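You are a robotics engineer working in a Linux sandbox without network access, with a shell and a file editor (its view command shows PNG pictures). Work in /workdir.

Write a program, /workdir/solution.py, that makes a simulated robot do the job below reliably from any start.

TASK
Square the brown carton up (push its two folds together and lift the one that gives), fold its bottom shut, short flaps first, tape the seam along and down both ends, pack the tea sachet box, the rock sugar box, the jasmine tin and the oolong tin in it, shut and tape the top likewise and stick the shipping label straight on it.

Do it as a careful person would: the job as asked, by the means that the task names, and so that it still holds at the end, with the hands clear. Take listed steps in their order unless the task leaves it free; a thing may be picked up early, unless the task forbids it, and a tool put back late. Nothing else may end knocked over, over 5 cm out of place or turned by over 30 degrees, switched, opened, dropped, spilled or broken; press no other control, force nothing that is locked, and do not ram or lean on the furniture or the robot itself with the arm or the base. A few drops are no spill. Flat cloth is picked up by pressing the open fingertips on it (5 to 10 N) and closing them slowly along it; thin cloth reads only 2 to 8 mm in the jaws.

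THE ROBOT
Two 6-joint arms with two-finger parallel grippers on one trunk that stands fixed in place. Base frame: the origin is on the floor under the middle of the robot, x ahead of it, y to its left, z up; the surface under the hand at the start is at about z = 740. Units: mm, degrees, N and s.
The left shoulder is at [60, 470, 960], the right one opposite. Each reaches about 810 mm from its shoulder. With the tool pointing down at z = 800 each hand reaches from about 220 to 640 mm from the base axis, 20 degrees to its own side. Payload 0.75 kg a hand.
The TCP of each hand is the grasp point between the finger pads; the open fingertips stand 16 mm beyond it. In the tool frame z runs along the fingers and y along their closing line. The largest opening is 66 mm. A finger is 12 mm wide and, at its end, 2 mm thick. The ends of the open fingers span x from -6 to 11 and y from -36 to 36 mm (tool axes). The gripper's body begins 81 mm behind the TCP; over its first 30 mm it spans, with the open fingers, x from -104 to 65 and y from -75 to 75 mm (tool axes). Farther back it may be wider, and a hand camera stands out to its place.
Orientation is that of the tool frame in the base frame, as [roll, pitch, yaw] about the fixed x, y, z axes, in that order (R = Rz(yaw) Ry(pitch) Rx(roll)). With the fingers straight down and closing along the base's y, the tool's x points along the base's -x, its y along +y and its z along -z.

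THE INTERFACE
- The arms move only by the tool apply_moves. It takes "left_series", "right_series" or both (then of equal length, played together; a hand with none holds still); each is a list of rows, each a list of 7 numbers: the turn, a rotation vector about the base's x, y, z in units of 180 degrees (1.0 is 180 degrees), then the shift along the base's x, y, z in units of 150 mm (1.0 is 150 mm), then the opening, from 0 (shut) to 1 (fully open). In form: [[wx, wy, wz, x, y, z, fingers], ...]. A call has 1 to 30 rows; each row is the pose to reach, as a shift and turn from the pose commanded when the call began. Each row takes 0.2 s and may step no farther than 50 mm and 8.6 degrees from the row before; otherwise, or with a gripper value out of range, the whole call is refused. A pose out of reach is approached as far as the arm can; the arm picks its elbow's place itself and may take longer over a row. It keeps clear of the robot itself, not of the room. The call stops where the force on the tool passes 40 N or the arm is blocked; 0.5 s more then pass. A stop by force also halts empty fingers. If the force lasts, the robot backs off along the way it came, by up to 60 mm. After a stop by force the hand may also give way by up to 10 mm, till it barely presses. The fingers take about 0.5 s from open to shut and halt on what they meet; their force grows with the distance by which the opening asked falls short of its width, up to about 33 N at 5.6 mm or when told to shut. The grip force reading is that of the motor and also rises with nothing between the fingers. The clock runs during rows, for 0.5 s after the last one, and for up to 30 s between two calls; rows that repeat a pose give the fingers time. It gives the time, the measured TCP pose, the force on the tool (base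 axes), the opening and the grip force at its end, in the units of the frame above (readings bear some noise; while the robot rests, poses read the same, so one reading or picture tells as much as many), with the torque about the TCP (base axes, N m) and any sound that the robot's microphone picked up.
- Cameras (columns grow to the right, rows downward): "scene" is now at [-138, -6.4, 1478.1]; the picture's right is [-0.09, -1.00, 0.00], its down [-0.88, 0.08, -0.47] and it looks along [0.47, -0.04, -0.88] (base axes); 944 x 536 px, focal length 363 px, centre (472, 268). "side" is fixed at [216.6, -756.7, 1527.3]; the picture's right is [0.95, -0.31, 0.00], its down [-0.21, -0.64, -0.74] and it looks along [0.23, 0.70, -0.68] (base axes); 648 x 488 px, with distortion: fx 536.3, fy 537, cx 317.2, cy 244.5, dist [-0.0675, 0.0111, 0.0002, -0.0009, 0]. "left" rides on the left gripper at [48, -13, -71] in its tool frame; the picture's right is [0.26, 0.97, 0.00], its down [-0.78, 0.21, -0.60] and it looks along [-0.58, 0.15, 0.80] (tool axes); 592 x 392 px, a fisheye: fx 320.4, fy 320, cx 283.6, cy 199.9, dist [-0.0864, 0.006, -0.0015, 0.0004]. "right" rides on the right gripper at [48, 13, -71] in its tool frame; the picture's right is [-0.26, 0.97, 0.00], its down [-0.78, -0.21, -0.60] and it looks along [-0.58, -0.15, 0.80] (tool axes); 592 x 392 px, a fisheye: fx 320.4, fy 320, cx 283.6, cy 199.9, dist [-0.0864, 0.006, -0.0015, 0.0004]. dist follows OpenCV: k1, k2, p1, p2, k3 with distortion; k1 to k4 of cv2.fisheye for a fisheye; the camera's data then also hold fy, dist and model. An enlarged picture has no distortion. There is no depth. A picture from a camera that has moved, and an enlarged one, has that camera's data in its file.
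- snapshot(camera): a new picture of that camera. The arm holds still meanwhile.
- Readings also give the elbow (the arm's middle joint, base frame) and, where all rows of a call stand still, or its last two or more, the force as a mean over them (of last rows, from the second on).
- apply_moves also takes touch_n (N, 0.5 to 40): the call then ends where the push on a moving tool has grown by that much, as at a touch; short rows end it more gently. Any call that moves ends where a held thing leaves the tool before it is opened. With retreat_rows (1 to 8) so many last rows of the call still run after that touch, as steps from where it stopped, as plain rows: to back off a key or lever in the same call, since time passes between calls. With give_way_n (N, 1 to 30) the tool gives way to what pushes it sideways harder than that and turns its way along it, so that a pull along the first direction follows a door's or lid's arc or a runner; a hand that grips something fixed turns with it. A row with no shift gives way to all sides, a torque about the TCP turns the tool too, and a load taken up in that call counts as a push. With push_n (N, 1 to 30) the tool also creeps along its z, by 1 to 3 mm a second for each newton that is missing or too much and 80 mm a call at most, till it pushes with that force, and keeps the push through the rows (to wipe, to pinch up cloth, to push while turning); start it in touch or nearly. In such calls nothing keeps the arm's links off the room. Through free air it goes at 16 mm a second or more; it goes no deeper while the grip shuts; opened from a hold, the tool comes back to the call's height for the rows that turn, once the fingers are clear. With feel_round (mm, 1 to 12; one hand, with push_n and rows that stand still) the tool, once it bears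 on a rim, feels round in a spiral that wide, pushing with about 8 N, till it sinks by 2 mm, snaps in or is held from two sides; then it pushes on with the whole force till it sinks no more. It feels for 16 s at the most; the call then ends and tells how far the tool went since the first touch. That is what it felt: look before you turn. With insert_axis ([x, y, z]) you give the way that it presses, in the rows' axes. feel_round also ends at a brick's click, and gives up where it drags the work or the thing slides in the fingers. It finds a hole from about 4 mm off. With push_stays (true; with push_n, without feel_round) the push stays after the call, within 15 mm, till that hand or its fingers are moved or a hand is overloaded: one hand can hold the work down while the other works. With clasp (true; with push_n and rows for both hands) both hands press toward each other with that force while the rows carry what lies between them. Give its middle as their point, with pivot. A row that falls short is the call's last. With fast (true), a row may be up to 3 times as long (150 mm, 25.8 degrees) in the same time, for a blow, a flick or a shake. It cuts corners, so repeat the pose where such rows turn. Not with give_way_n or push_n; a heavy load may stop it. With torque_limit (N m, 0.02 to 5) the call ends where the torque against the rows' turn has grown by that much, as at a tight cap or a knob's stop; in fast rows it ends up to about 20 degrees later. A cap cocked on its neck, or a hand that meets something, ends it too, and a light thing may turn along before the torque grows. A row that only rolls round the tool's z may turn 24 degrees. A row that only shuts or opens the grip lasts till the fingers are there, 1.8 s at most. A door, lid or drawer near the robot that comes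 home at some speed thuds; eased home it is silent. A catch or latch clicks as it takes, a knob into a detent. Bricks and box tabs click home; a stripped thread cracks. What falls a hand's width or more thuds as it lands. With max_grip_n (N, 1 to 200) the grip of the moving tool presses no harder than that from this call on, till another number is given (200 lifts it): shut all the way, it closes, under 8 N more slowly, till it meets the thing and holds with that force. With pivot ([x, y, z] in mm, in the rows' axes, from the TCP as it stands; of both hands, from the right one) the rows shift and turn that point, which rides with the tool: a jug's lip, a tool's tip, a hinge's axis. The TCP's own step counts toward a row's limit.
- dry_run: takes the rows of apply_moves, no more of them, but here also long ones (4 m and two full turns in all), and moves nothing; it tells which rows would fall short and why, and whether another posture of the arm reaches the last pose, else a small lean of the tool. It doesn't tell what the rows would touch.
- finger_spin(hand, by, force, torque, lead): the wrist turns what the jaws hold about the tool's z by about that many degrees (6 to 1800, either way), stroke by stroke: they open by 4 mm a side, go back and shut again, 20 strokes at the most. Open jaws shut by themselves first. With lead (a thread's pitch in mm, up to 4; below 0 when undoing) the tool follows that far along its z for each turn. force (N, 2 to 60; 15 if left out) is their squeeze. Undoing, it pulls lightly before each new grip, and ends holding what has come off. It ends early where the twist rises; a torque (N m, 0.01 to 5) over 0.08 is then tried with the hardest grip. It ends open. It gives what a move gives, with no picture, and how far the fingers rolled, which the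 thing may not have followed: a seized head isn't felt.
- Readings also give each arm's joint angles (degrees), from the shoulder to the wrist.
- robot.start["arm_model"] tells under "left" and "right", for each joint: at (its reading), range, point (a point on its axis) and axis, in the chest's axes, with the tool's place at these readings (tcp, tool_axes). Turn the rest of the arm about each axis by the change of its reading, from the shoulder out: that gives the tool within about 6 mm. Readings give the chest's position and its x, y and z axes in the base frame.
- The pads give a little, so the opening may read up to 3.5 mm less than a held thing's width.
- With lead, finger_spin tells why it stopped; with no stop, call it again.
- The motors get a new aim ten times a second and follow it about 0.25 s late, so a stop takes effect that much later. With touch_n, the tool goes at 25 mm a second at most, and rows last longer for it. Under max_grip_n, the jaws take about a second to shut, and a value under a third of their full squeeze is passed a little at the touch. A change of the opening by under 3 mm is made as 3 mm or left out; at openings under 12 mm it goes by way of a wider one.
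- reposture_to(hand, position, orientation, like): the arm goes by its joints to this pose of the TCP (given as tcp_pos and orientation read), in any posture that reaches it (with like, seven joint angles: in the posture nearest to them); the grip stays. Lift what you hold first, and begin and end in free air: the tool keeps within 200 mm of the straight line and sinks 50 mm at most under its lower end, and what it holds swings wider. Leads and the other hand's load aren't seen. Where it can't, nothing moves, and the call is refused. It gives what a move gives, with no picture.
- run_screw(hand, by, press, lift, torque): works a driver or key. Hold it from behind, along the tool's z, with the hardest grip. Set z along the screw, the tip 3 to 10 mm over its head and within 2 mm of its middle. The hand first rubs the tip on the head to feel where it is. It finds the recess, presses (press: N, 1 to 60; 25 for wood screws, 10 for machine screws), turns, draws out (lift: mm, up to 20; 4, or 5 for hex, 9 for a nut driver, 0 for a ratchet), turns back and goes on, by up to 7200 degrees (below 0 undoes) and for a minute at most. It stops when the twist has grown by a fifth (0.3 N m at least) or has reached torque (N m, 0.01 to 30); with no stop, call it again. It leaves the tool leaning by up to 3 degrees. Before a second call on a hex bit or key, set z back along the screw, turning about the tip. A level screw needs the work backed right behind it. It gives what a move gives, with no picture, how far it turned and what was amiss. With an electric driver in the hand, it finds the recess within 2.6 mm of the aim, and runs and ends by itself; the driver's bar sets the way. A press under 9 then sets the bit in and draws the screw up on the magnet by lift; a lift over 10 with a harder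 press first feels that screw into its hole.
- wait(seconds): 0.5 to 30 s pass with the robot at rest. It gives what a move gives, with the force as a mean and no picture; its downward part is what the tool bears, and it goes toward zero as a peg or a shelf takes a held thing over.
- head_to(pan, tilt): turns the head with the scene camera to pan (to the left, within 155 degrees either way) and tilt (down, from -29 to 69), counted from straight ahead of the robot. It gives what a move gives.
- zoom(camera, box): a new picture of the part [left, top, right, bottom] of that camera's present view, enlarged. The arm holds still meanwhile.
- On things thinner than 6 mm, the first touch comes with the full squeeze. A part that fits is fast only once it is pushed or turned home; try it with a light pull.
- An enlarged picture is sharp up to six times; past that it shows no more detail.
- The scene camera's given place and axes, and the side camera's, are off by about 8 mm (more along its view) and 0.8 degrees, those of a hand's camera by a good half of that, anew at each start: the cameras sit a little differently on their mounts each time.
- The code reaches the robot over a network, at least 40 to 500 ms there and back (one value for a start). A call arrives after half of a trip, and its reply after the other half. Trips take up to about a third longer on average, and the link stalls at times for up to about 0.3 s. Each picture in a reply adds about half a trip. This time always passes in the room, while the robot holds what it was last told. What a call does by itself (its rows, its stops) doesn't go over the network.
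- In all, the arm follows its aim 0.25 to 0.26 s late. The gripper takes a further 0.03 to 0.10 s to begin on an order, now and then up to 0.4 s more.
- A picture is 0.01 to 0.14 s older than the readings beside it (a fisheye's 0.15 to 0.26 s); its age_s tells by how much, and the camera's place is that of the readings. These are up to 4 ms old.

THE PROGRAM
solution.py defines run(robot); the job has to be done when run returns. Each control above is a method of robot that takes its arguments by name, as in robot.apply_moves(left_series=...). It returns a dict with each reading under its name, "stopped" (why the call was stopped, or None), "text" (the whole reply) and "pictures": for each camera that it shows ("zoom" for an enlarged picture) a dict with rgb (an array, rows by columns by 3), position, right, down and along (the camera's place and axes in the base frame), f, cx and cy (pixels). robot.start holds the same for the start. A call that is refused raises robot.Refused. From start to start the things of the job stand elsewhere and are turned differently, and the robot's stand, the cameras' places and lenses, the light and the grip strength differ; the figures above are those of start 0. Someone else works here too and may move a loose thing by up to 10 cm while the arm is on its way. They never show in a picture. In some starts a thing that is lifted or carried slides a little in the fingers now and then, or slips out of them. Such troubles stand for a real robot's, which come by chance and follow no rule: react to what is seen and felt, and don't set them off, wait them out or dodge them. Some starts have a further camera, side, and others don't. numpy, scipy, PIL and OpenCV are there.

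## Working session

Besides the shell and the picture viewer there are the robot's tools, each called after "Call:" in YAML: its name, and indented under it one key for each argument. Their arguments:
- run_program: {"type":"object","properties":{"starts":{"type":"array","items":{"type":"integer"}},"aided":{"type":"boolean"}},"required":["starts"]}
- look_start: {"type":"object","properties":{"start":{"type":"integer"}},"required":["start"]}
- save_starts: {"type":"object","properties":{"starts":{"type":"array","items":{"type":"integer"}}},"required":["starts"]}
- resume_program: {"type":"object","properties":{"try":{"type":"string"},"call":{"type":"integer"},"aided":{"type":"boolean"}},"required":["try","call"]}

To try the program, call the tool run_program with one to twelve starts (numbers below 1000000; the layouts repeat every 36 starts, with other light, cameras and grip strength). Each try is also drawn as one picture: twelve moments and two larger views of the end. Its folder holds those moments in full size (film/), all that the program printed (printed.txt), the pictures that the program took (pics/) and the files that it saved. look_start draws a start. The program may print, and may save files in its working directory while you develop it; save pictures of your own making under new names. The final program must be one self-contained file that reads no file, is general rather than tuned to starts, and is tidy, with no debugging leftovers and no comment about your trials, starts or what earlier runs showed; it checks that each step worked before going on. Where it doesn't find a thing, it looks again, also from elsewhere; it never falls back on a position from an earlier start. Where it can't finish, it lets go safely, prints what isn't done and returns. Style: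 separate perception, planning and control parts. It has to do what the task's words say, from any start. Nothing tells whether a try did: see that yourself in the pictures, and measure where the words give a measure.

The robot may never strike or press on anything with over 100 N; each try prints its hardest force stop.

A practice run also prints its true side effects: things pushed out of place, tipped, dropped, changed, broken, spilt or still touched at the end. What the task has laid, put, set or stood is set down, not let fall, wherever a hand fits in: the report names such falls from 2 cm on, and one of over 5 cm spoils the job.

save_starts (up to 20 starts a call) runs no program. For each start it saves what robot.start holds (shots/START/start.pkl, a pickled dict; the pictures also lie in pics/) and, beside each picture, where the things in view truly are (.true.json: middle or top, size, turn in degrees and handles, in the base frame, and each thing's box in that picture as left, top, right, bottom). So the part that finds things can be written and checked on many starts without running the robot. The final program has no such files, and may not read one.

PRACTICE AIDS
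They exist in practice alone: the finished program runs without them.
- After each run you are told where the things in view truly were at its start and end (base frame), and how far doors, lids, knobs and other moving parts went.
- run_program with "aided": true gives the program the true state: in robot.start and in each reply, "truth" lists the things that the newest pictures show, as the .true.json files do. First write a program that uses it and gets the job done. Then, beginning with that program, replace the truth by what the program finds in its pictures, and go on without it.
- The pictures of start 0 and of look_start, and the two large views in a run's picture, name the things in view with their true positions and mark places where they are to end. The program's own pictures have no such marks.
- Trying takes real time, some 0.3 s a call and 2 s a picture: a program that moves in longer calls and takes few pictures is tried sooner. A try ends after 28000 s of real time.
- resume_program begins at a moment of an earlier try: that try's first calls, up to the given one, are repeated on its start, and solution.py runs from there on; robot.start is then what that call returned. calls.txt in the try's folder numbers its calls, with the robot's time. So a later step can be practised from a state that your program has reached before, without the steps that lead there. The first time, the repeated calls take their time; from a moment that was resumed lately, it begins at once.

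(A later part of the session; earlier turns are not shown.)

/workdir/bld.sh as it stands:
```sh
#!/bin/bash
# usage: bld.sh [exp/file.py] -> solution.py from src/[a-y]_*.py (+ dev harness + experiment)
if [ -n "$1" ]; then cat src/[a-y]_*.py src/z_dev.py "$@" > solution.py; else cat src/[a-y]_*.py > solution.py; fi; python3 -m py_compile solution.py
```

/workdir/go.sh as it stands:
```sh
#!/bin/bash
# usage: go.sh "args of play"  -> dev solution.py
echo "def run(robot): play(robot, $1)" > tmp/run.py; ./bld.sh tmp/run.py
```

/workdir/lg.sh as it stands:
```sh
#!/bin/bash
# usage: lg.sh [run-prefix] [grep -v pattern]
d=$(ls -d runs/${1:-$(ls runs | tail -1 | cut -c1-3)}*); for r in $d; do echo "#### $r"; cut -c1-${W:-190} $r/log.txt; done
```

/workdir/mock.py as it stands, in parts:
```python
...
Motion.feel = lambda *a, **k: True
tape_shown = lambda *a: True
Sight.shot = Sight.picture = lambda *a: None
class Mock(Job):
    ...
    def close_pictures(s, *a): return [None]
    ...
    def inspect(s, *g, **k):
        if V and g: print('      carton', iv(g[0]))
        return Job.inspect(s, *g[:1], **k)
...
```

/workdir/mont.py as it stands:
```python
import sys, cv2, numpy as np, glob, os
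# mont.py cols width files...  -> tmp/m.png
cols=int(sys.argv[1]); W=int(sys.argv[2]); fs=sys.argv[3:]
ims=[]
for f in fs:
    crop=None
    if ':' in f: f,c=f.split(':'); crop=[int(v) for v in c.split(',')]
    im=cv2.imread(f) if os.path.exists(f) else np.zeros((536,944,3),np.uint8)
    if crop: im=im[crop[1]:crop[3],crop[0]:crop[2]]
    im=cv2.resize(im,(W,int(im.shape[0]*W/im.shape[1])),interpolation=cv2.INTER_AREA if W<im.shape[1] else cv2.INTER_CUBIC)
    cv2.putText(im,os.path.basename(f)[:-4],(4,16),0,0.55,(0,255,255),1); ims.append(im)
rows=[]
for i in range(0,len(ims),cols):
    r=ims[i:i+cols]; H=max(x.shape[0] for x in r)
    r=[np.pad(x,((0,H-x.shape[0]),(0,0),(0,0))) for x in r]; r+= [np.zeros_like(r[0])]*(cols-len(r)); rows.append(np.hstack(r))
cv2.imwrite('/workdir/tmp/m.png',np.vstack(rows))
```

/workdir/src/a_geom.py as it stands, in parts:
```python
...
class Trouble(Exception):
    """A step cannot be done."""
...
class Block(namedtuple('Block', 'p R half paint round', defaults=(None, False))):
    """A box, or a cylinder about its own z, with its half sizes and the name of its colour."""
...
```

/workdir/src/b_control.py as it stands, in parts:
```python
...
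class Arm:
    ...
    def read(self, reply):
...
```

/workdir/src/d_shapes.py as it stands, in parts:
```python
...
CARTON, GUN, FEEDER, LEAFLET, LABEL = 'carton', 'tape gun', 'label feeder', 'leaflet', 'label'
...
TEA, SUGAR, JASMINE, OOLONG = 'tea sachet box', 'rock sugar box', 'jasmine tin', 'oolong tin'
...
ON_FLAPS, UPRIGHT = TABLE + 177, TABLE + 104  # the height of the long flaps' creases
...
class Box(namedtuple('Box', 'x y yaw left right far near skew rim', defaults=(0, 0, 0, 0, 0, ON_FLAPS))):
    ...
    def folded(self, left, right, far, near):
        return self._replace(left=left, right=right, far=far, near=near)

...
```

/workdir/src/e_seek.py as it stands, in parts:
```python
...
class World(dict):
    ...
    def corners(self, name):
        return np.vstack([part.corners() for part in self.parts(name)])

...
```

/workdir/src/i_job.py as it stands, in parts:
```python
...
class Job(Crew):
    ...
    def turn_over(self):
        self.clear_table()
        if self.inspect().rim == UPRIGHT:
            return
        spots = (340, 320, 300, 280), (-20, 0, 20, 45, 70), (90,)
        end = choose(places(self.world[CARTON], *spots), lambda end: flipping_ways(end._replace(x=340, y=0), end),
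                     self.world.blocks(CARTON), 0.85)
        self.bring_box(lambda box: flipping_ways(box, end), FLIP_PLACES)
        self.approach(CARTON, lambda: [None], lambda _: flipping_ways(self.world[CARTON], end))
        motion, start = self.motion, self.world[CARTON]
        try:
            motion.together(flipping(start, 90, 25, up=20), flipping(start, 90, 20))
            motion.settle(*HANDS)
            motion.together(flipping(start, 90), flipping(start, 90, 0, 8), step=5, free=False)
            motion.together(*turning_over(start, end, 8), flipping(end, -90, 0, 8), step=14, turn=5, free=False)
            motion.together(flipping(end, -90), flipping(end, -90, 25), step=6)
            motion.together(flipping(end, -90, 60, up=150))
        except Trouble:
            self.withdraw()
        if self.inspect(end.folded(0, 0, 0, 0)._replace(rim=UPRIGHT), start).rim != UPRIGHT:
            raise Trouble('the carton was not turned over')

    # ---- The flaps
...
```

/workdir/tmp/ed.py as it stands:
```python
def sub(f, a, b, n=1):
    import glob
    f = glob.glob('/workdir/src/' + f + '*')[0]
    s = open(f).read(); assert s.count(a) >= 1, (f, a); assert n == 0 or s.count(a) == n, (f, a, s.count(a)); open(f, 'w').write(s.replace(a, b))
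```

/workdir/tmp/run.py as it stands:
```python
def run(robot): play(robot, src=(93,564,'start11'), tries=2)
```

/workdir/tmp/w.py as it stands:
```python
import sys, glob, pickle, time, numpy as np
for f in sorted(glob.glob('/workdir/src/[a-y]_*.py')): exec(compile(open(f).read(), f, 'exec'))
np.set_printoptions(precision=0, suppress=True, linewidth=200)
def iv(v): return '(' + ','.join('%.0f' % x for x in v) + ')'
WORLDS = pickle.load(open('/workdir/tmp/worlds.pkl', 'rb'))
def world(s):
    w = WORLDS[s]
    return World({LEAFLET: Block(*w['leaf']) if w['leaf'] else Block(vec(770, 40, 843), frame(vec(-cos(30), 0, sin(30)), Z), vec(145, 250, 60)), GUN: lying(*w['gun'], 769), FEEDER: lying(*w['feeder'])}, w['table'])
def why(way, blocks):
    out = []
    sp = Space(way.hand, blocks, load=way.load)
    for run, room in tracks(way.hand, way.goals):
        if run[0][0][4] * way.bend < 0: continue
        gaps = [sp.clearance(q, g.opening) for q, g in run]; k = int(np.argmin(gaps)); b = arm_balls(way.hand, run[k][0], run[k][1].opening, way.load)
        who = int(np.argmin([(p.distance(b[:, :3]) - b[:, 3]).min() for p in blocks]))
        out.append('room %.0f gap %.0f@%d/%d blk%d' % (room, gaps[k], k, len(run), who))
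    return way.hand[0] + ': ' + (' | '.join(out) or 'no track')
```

```bash
cd /workdir && python3 - <<'EOF'
exec(open('tmp/ed.py').read())
sub('i', '''        if self.inspect(end.folded(0, 0, 0, 0)._replace(rim=UPRIGHT), start).rim != UPRIGHT:
            raise Trouble('the carton was not turned over')
''', '''        box = self.inspect(end.folded(0, 0, 0, 0)._replace(rim=UPRIGHT))
        if tape_shown(*self.close_pictures(CARTON), box._replace(rim=ON_FLAPS), 0):
            self.inspect(start._replace(x=box.x, y=box.y, yaw=box.yaw))
            raise Trouble('the carton was not turned over')
''')
s=open('mock.py').read()
s=s.replace("tape_shown = lambda *a: True","tape_shown = lambda *a: JOB.now == 'tape'")
open('mock.py','w').write(s)
EOF
./go.sh "src=(93,564,'start11'), tries=2"; python3 - <<'EOF'
exec(open('/workdir/tmp/w.py').read())
for s in (0,2,4,9):
    w=WORLDS[s]; print(s, 'tube', iv(w['tube']), {n[:4]: iv(v) for n,v in w['goods'].items()}, 'leaf', iv(w['leaf'][0]), iv(w['leaf'][2]), 'ymax', w['table'].reshape(-1,2)[:,1].max().round())
EOF
OMP_NUM_THREADS=1 python3 mock.py 0,4,9,2 -v | cut -c1-100
```

```text
   survey rows 77 cpu 0.6
      put left oolong tin (360,380,763)
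      put left tea sachet box (500,240,763)
      put left jasmine tin (460,320,763)
0 FAIL clear_table: there is no room for the arms @ clear_table:108 stow:90 calls 51 rows 521 cpu 6 
   survey rows 77 cpu 0.6
      put left oolong tin (460,300,763)
      put left jasmine tin (420,380,763)
4 FAIL clear_table: there is no room for the arms @ clear_table:108 stow:90 calls 35 rows 353 cpu 4 
   survey rows 77 cpu 0.4
      put left oolong tin (340,380,763)
      put left jasmine tin (460,240,763)
9 FAIL clear_table: there is no room for the arms @ clear_table:108 stow:90 calls 35 rows 357 cpu 3 
   survey rows 77 cpu 0.4
      put left oolong tin (460,280,763)
      put left jasmine tin (540,240,763)
      put right tea sachet box (425,55,763)
      put left tea sachet box (580,320,763)
      put right rock sugar box (425,30,760)
      put right rock sugar box (425,30,760)
      put right rock sugar box (425,30,760)
      put right rock sugar box (425,30,760)
      put right rock sugar box (425,30,760)
      put right rock sugar box (425,30,760)
2 FAIL clear_table: the goods are still in the way @ clear_table:109 calls 160 rows 1624 cpu 37 Traceback (most recent call last):
  File "<stdin>", line 3, in <module>
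TypeError: 'NoneType' object is not subscriptable
```

Call:
resume_program:
  try: "093_start11"
  call: 564
  aided: true

```text
start 11: the program ran to its end; ended at 2740 s after 457 calls; force stops 0; side effects: none; picture: runs/096_start11/film.png
truly, at the start (base frame, mm): brown carton middle [380.0, 95.0, 742.0], turned -90.0 degrees; tea sachet box middle [389.0, 343.0, 761.0], turned 67.0 degrees; brown carton inside top [335.0, 95.0, 818.0], turned -90.0 degrees; rock sugar box middle [549.0, 137.0, 758.0], turned -98.0 degrees; jasmine tin middle [456.0, 461.0, 761.0], turned -125.0 degrees; oolong tin middle [347.0, 469.0, 761.0], turned 81.0 degrees; shipping label middle [535.0, -250.0, 815.0], turned -90.0 degrees; brown carton back bottom flap middle [291.0, -55.0, 751.0], turned to 0.0 degrees (shut 90.0, open 0.0); brown carton right bottom flap middle [295.0, -90.0, 744.0], turned to -0.0 degrees (shut 90.0, open 0.0); brown carton back wall middle [380.0, -55.0, 751.0], turned to 178.0 degrees (shut 90.0, open 0.0); brown carton front bottom flap middle [291.0, 95.0, 742.0], turned to 0.0 degrees (shut 90.0, open 0.0); brown carton left bottom flap middle [295.0, 130.0, 748.0], turned to 0.0 degrees (shut 90.0, open 0.0); brown carton right wall middle [380.0, -90.0, 744.0], turned to 2.0 degrees (shut 90.0, open 0.0); brown carton left wall middle [380.0, 130.0, 748.0], turned to 2.0 degrees (shut 90.0, open 0.0); brown carton back top flap middle [469.0, -55.0, 751.0], turned to 0.0 degrees (shut 90.0, open 0.0); brown carton right top flap middle [465.0, -90.0, 744.0], turned to -0.0 degrees (shut 90.0, open 0.0)
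truly, at the end (base frame, mm): brown carton middle [372.0, 92.0, 792.0], turned -29.0 degrees; tea sachet box middle [410.0, -12.0, 768.0], turned 63.0 degrees; rock sugar box middle [270.0, 58.0, 765.0], turned 59.0 degrees; jasmine tin middle [328.0, -8.0, 765.0], turned -149.0 degrees; oolong tin middle [345.0, 50.0, 765.0], turned -132.0 degrees; shipping label middle [535.0, -250.0, 815.0], turned -90.0 degrees; red tape gun middle [410.0, -401.0, 769.0], turned 3.0 degrees
truly, parts that move: brown carton back bottom flap turns from 90 (shut) to 0 (open) degrees: 0 at the start, 0 to 90.6 on the way, 90 at the end; brown carton right bottom flap turns from 90 (shut) to 0 (open) degrees: -0 at the start, -0 to 96.1 on the way, 89.7 at the end; brown carton back wall turns from 90 (shut) to 0 (open) degrees: 178 at the start, 91.3 to 178 on the way, 91.3 at the end; brown carton front bottom flap turns from 90 (shut) to 0 (open) degrees: 0 at the start, 0 to 90.3 on the way, 90 at the end; brown carton left bottom flap turns from 90 (shut) to 0 (open) degrees: 0 at the start, 0 to 93.4 on the way, 89.7 at the end; brown carton right wall turns from 90 (shut) to 0 (open) degrees: 2 at the start, 2 to 88.7 on the way, 88.7 at the end; brown carton left wall turns from 90 (shut) to 0 (open) degrees: 2 at the start, 2 to 88.7 on the way, 88.7 at the end; brown carton back top flap turns from 90 (shut) to 0 (open) degrees: 0 at the start, -46 to 90.3 on the way, 90.1 at the end
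```

```bash
cd /workdir && ./lg.sh; tail -n +12 tmp/mock.txt | sed 's/shut_bottom\/arms:-0 splay\/arms:-8 shut_top\/arms:-1//'
```

```text
#### runs/096_start11
  [571] see carton (351,16,144,89,89,89,88,-3,917) 0.84/2540 n1 err(-2,-0) y-0.3 LBF:93 LW:89
  [584] see carton (353,17,143,89,89,89,88,-2,917) 0.60/3810 n3 err(-1,-2) y0.7 BBF:91 BW:91 FBF:90 LBF:93 LTF:0 LW:89 RBF:96 RTF:0 RW:89
  [594] see carton (343,-20,92,86,89,89,88,-3,917) 0.72/2050 n1 err(-0,-1) y-0.8 LBF:93 LW:89 RBF:94 RTF:0 RW:89
  [607] see carton (343,-20,92,86,89,89,88,-3,917) 0.56/2670 n3 err(-0,-1) y-1.1 BBF:90 BW:91 FBF:90 LBF:93 LTF:0 LW:89 RBF:94 RTF:0 RW:89
  [621] see carton (342,-19,91,1,2,2,-3,0,844) 0.79/2195 n1 err(3,0) y-0.8 LTF:1 RTF:0 RW:89
  [622] tape end 0: False length 12, across (-1,47,48)
== 6 turn the carton upright done, ck 622, t 0 cpu 16
  [625] see carton (343,-19,90,1,2,3,22,1,844) 0.95/2165 n1 err(2,-0) y-0.3 LTF:1 RTF:0 RW:89
  [631] see carton (343,-19,90,1,2,3,22,1,844) 0.78/2745 n2 err(2,-0) y-0.2 BBF:90 BTF:1 BW:91 FBF:90 FTF:1 LTF:1 RBF:90 RTF:0 RW:89
  [641] see carton (334,9,133,-1,1,3,21,-0,844) 0.79/2200 n1 err(2,-1) y-0.5 LTF:1
  [654] see carton (335,10,133,-1,1,3,21,0,844) 0.60/3145 n3 err(2,-1) y-0.6 BBF:90 BTF:1 BW:91 FBF:90 FTF:1 LTF:1 LW:89 RTF:-0 RW:89
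  [664] see carton (333,10,132,-2,1,-53,-46,1,844) 0.67/2135 n1 err(1,2) y0.2 LTF:1
== 7 open its top wide done, ck 664, t 0 cpu 11
  [665] see carton (334,10,132,-2,1,-53,-46,1,844) 0.67/2145 n1 err(1,2) y0.2 LTF:1
  [674] see carton (333,10,132,-2,1,-53,-46,1,844) 0.60/2920 n2 err(1,2) y0.2 BBF:90 BTF:-46 BW:91 FBF:90 LTF:1 RBF:90 RTF:-0 RW:89
  [678] see carton (335,11,132,-2,1,-53,-44,1,844) 0.68/2060 n1 err(2,1) y-0.2 BBF:90 BTF:-46 BW:91 FBF:90 FTF:-45 LTF:1 RBF:90 RTF:-0 RW:89
== 8 pack the goods done, ck 780, t 2069 cpu 14
  [786] see carton (336,13,132,-1,1,-53,-46,1,844) 0.86/2545 n1 err(2,2) y-0.0 FTF:-45 LTF:1
  [792] see carton (336,13,132,-1,1,-53,-46,1,844) 0.81/3410 n2 err(2,2) y-0.0 BBF:90 BTF:-46 BW:91 FTF:-45 LTF:1 RBF:90 RTF:-0 RW:89
  [802] see carton (344,-20,142,-1,0,-52,-46,-0,844) 0.89/2290 n1 err(3,2) y-0.2 BTF:-46 RTF:-0
  [814] see carton (343,-19,142,-1,0,-52,-46,1,844) 0.74/3005 n3 err(-0,2) y-0.3 BTF:-46 BW:91 FTF:-45 LBF:90 LTF:1 LW:89 RBF:90 RTF:-0 RW:89
  [824] see carton (344,-23,144,60,68,-49,-46,-0,844) 0.89/2355 n1 err(1,2) y-0.6 BTF:-46
  [837] see carton (344,-23,143,60,68,-49,-46,0,844) 0.78/2575 n3 err(1,2) y-0.3 BTF:-46 BW:91 FBF:90 FTF:-45 LBF:90 LTF:68 LW:89 RBF:90 RTF:69 RW:89
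  [859] see carton (338,-28,142,88,88,52,44,-1,844) 0.94/2285 n1 err(2,2) y-0.3 
== 9 shut the top done, ck 859, t 0 cpu 10
  [861] see carton (338,-28,142,88,88,52,44,-1,844) 0.93/2265 n1 err(2,2) y-0.3 BTF:45
  [875] see carton (338,-26,141,88,88,52,44,1,844) 0.75/3760 n3 err(-0,0) y0.8 BBF:90 BTF:45 BW:91 FTF:51 LBF:90 LTF:88 LW:89 RBF:90 RTF:88 RW:89
   !! [877] left hand out of reach, approached as far as the arm can: row 4 (row 4: the arm would meet the robot's body; short by 8.0 mm and 0.0 degrees)
  [887] see carton (343,19,150,88,88,52,44,-1,844) 0.94/2390 n1 err(2,2) y0.0 
  [906] gauge p(-1,-1,-1) turn(-2,-0,-0) 0.65/645 true roller err(2,3,4) turn(-1,-1,1)
  [920] see carton (344,20,150,88,88,52,44,-1,844) 0.90/3570 n3 err(2,1) y0.2 BBF:90 BTF:44 BW:91 FBF:90 FTF:51 LBF:90 LTF:88 LW:89 RTF:88
  [925] see carton (344,19,150,90,90,90,90,-1,844) 0.96/1890 n1 err(1,0) y-0.2 BBF:90 BTF:90 BW:91 FBF:90 FTF:90 LBF:90 LTF:90 LW:89 RTF:90
  [929] gauge p(-1,-1,0) turn(-3,-2,0) 0.70/775 true roller err(1,-2,-1) turn(-1,0,0)
   !! [936] heard: snap, rip
  [943] gauge p(0,-1,-1) turn(-2,-2,-0) 0.75/665 true roller err(2,-2,5) turn(0,-1,-0)
   !! [963] heard: snap, rip
   !! [965] heard: snap
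  [979] gauge p(-7,-0,-10) turn(-0,10,0) 0.67/570 true roller err(5,-1,-0) turn(-2,-0,0)
  [998] see carton (342,23,152,90,90,87,91,-1,844) 0.74/1955 n1 err(2,1) y-0.7 
  [999] tape end 0: True length 222, across (-1,-1,0)
  [1005] tape end 1: True length 88, across (18,20,11,25)
  [1005] tape end -1: True length 90, across (-3,-2,-3)
== 10 tape the top done, ck 1005, t 0 cpu 16
  [1010] see carton (342,23,152,90,90,87,91,-1,844) 0.74/1890 n1 err(2,1) y-0.7 
  [1010] TROUBLE there is no room for the arms @ persist:1975 label:2476 approach:1924
  [1010]  | l p(296,471,1056) miss(2,-1,2) r0 F(1,-1,-0) w5.7 | r p(303,-471,1056) miss(-4,1,1) r1 F(2,-1,1) w65.8
  [1017] see carton (342,23,152,90,90,87,91,-1,844) 0.74/1895 n1 err(2,1) y-0.7 
  [1017] TROUBLE there is no room for the arms @ persist:1975 label:2476 approach:1924
  [1017]  | l p(300,471,1056) miss(-2,-1,1) r1 F(3,-0,3) w19.8 | r p(300,-467,1058) miss(-1,-3,-1) r1 F(4,0,2) w65.8
GAVE UP stick the label on there is no room for the arms
11 FAIL label: there is no room for the arms @ label:530 calls 551 rows 6500 cpu 54 
12 ok calls 586 rows 6797 cpu 59  label/arms:-29
13 FAIL clear_table: there is no room for the arms @ clear_table:108 stow:90 calls 49 rows 485 cpu 6 
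14 FAIL clear_table: there is no room for the arms @ clear_table:108 stow:90 calls 49 rows 484 cpu 4 
15 FAIL clear_table: there is no room for the arms @ clear_table:108 stow:90 calls 51 rows 517 cpu 4 
16 ok calls 616 rows 7185 cpu 58  label/arms:-29
17 FAIL clear_table: there is no room for the arms @ clear_table:108 stow:90 calls 34 rows 358 cpu 5 
18 FAIL square_up: there is no room for the arms @ square_up:116 drag_into_place:130 calls 101 rows 1314 cpu 20 
19 FAIL clear_table: there is no room for the arms @ clear_table:108 stow:90 calls 48 rows 475 cpu 6 
20 ok calls 598 rows 6911 cpu 49  label/arms:-29
21 FAIL clear_table: there is no room for the arms @ clear_table:108 stow:90 calls 34 rows 343 cpu 2 
22 ok calls 600 rows 6996 cpu 46  label/arms:-29
23 FAIL label: there is no room for the arms @ label:530 calls 548 rows 6560 cpu 46 
24 ok calls 618 rows 7201 cpu 53  label/arms:-29
25 ok calls 621 rows 7272 cpu 50  label/arms:-29
26 FAIL tape: there is no room for the arms @ tape:440 bring_box:219 calls 450 rows 5515 cpu 47 
27 ok calls 585 rows 6884 cpu 50  label/arms:-29
28 FAIL clear_table: there is no room for the arms @ clear_table:108 stow:90 calls 34 rows 338 cpu 3 
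29 FAIL square_up: there is no room for the arms @ square_up:116 drag_into_place:130 calls 50 rows 493 cpu 8 
30 FAIL tape: there is no room for the arms @ tape:440 bring_box:219 calls 505 rows 6119 cpu 49 
31 ok calls 601 rows 6961 cpu 43  label/arms:-29
32 FAIL label: there is no room for the arms @ label:530 calls 551 rows 6434 cpu 42 clear_table/leaf:-20 
33 ok calls 601 rows 7051 cpu 53  label/arms:-29
34 ok calls 616 rows 7231 cpu 50 square_up/feeder:-9  label/arms:-29
35 FAIL label: there is no room for the arms @ label:530 calls 555 rows 6578 cpu 53 
```

```bash
cd /workdir
d=runs/096_start11; python3 mont.py 2 640 $d/tape1005_1.png $d/tape1005_-1.png; grep -n "" $d/calls.txt | sed -n '930,940p' | tr '\n' ';'
```

```text
930:930 2506.2 s apply_moves;931:931 2507.5 s apply_moves;932:932 2508.7 s apply_moves;933:933 2510.0 s apply_moves;934:934 2511.3 s apply_moves;935:935 2512.4 s apply_moves;936:936 2514.0 s apply_moves;937:937 2515.5 s apply_moves;938:938 2517.0 s apply_moves;939:939 2522.8 s apply_moves;940:940 2524.5 s apply_moves;
```

View /workdir/tmp/m.png

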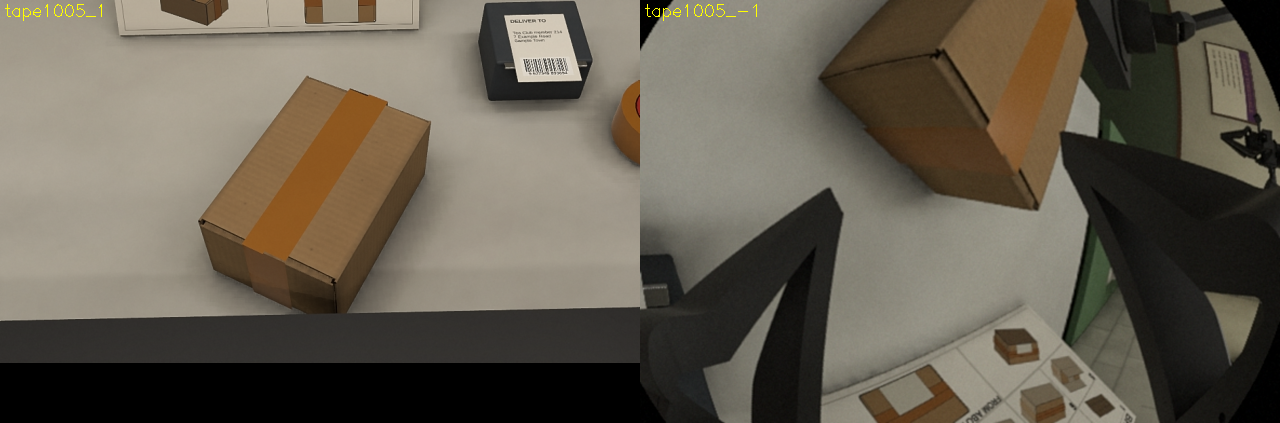

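```bash
cd /workdir && python3 - <<'EOF'
exec(open('/workdir/tmp/w.py').read())
for s in (0,4,9,2,13,17,21,28):
    w=WORLDS[s]; t=w['table'].reshape(-1,2); print(s, 'tube', iv(w['tube']), {n[:4]: iv(v) for n,v in w['goods'].items()}, 'leaf', w['leaf'] and iv(w['leaf'][0]), 'ymax', t[:,1].max().round(), 'xmax', t[:,0].max().round())
import matplotlib; matplotlib.use('Agg'); import matplotlib.pyplot as P
f,a=P.subplots(1,1,figsize=(7,7))
for s in range(36):
    w=WORLDS[s]; t=w['table'].reshape(-1,2); a.plot(*np.r_[t,t[:1]].T[::-1],'k',lw=.3)
    for n,v in w['goods'].items(): a.plot(v[1],v[0],'o',c={TEA:'m',SUGAR:'y',JASMINE:'g',OOLONG:'r'}[n],ms=4)
    a.plot(w['feeder'][1],w['feeder'][0],'ks',ms=4); a.plot(w['gun'][1],w['gun'][0],'r^',ms=4); a.plot(w['tube'][1],w['tube'][0],'b+')
    if w['leaf']:
        c=Block(*w['leaf']).corners(); h=cv2.convexHull(c[:,:2].astype('f4'))[:,0]; a.plot(*np.r_[h,h[:1]].T[::-1],'c',lw=.4)
a.invert_xaxis(); a.set_aspect(1); a.grid(); P.tight_layout(); P.savefig('tmp/m.png',dpi=110)
EOF
```

```text
0 tube (457,-105,-2) {'tea ': '(507,210,70)', 'rock': '(637,204,159)', 'jasm': '(385,105,-63)', 'oolo': '(354,281,170)'} leaf None ymax 450.0 xmax 890.0
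4 tube (360,25,1) {'tea ': '(623,143,-83)', 'rock': '(571,311,105)', 'jasm': '(484,193,46)', 'oolo': '(406,300,-106)'} leaf None ymax 550.0 xmax 890.0
9 tube (325,-9,1) {'tea ': '(561,299,-81)', 'rock': '(580,55,-127)', 'jasm': '(373,185,-26)', 'oolo': '(334,305,37)'} leaf None ymax 550.0 xmax 890.0
2 tube (279,-59,21) {'tea ': '(480,49,-122)', 'rock': '(542,-88,2)', 'jasm': '(501,194,99)', 'oolo': '(365,197,12)'} leaf (766,-67,843) ymax 400.0 xmax 890.0
13 tube (420,-60,0) {'tea ': '(483,185,-68)', 'rock': '(613,198,89)', 'jasm': '(385,147,-169)', 'oolo': '(349,293,-144)'} leaf None ymax 530.0 xmax 890.0
17 tube (418,-48,1) {'tea ': '(520,297,93)', 'rock': '(642,208,76)', 'jasm': '(320,190,75)', 'oolo': '(412,216,61)'} leaf None ymax 540.0 xmax 890.0
21 tube (420,-60,0) {'tea ': '(569,299,-128)', 'rock': '(678,236,-75)', 'jasm': '(384,192,-130)', 'oolo': '(404,360,-65)'} leaf None ymax 550.0 xmax 890.0
28 tube (435,-55,10) {'tea ': '(630,288,-78)', 'rock': '(338,300,-33)', 'jasm': '(474,121,71)', 'oolo': '(505,265,-102)'} leaf None ymax 550.0 xmax 890.0Traceback (most recent call last):
  File "<stdin>", line 4, in <module>
ModuleNotFoundError: No module named 'matplotlib'
```

View /workdir/tmp/m.png

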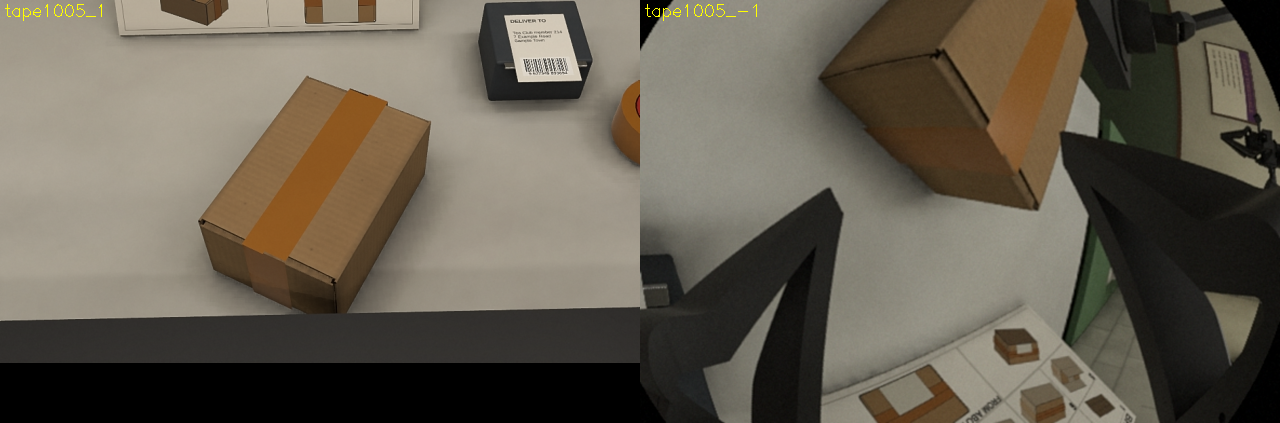

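```bash
cd /workdir && wc src/* && cat go.sh bld.sh lg.sh
```

```text
   201    947   6514 src/a_geom.py
   274   1504  12829 src/b_control.py
   155    899   7671 src/c_camera.py
   132    808   5916 src/d_shapes.py
   154   1102   9164 src/e_fit.py
   251   1546  12720 src/e_seek.py
   154    861   6557 src/f_room.py
   465   2848  20606 src/g_ways.py
   158    755   7523 src/h_crew.py
   573   2826  30135 src/i_job.py
   145   1395  10095 src/z_dev.py
  2662  15491 129730 total
#!/bin/bash
# usage: go.sh "args of play"  -> dev solution.py
echo "def run(robot): play(robot, $1)" > tmp/run.py; ./bld.sh tmp/run.py
#!/bin/bash
# usage: bld.sh [exp/file.py] -> solution.py from src/[a-y]_*.py (+ dev harness + experiment)
if [ -n "$1" ]; then cat src/[a-y]_*.py src/z_dev.py "$@" > solution.py; else cat src/[a-y]_*.py > solution.py; fi; python3 -m py_compile solution.py
#!/bin/bash
# usage: lg.sh [run-prefix] [grep -v pattern]
d=$(ls -d runs/${1:-$(ls runs | tail -1 | cut -c1-3)}*); for r in $d; do echo "#### $r"; cut -c1-${W:-190} $r/log.txt; done
```

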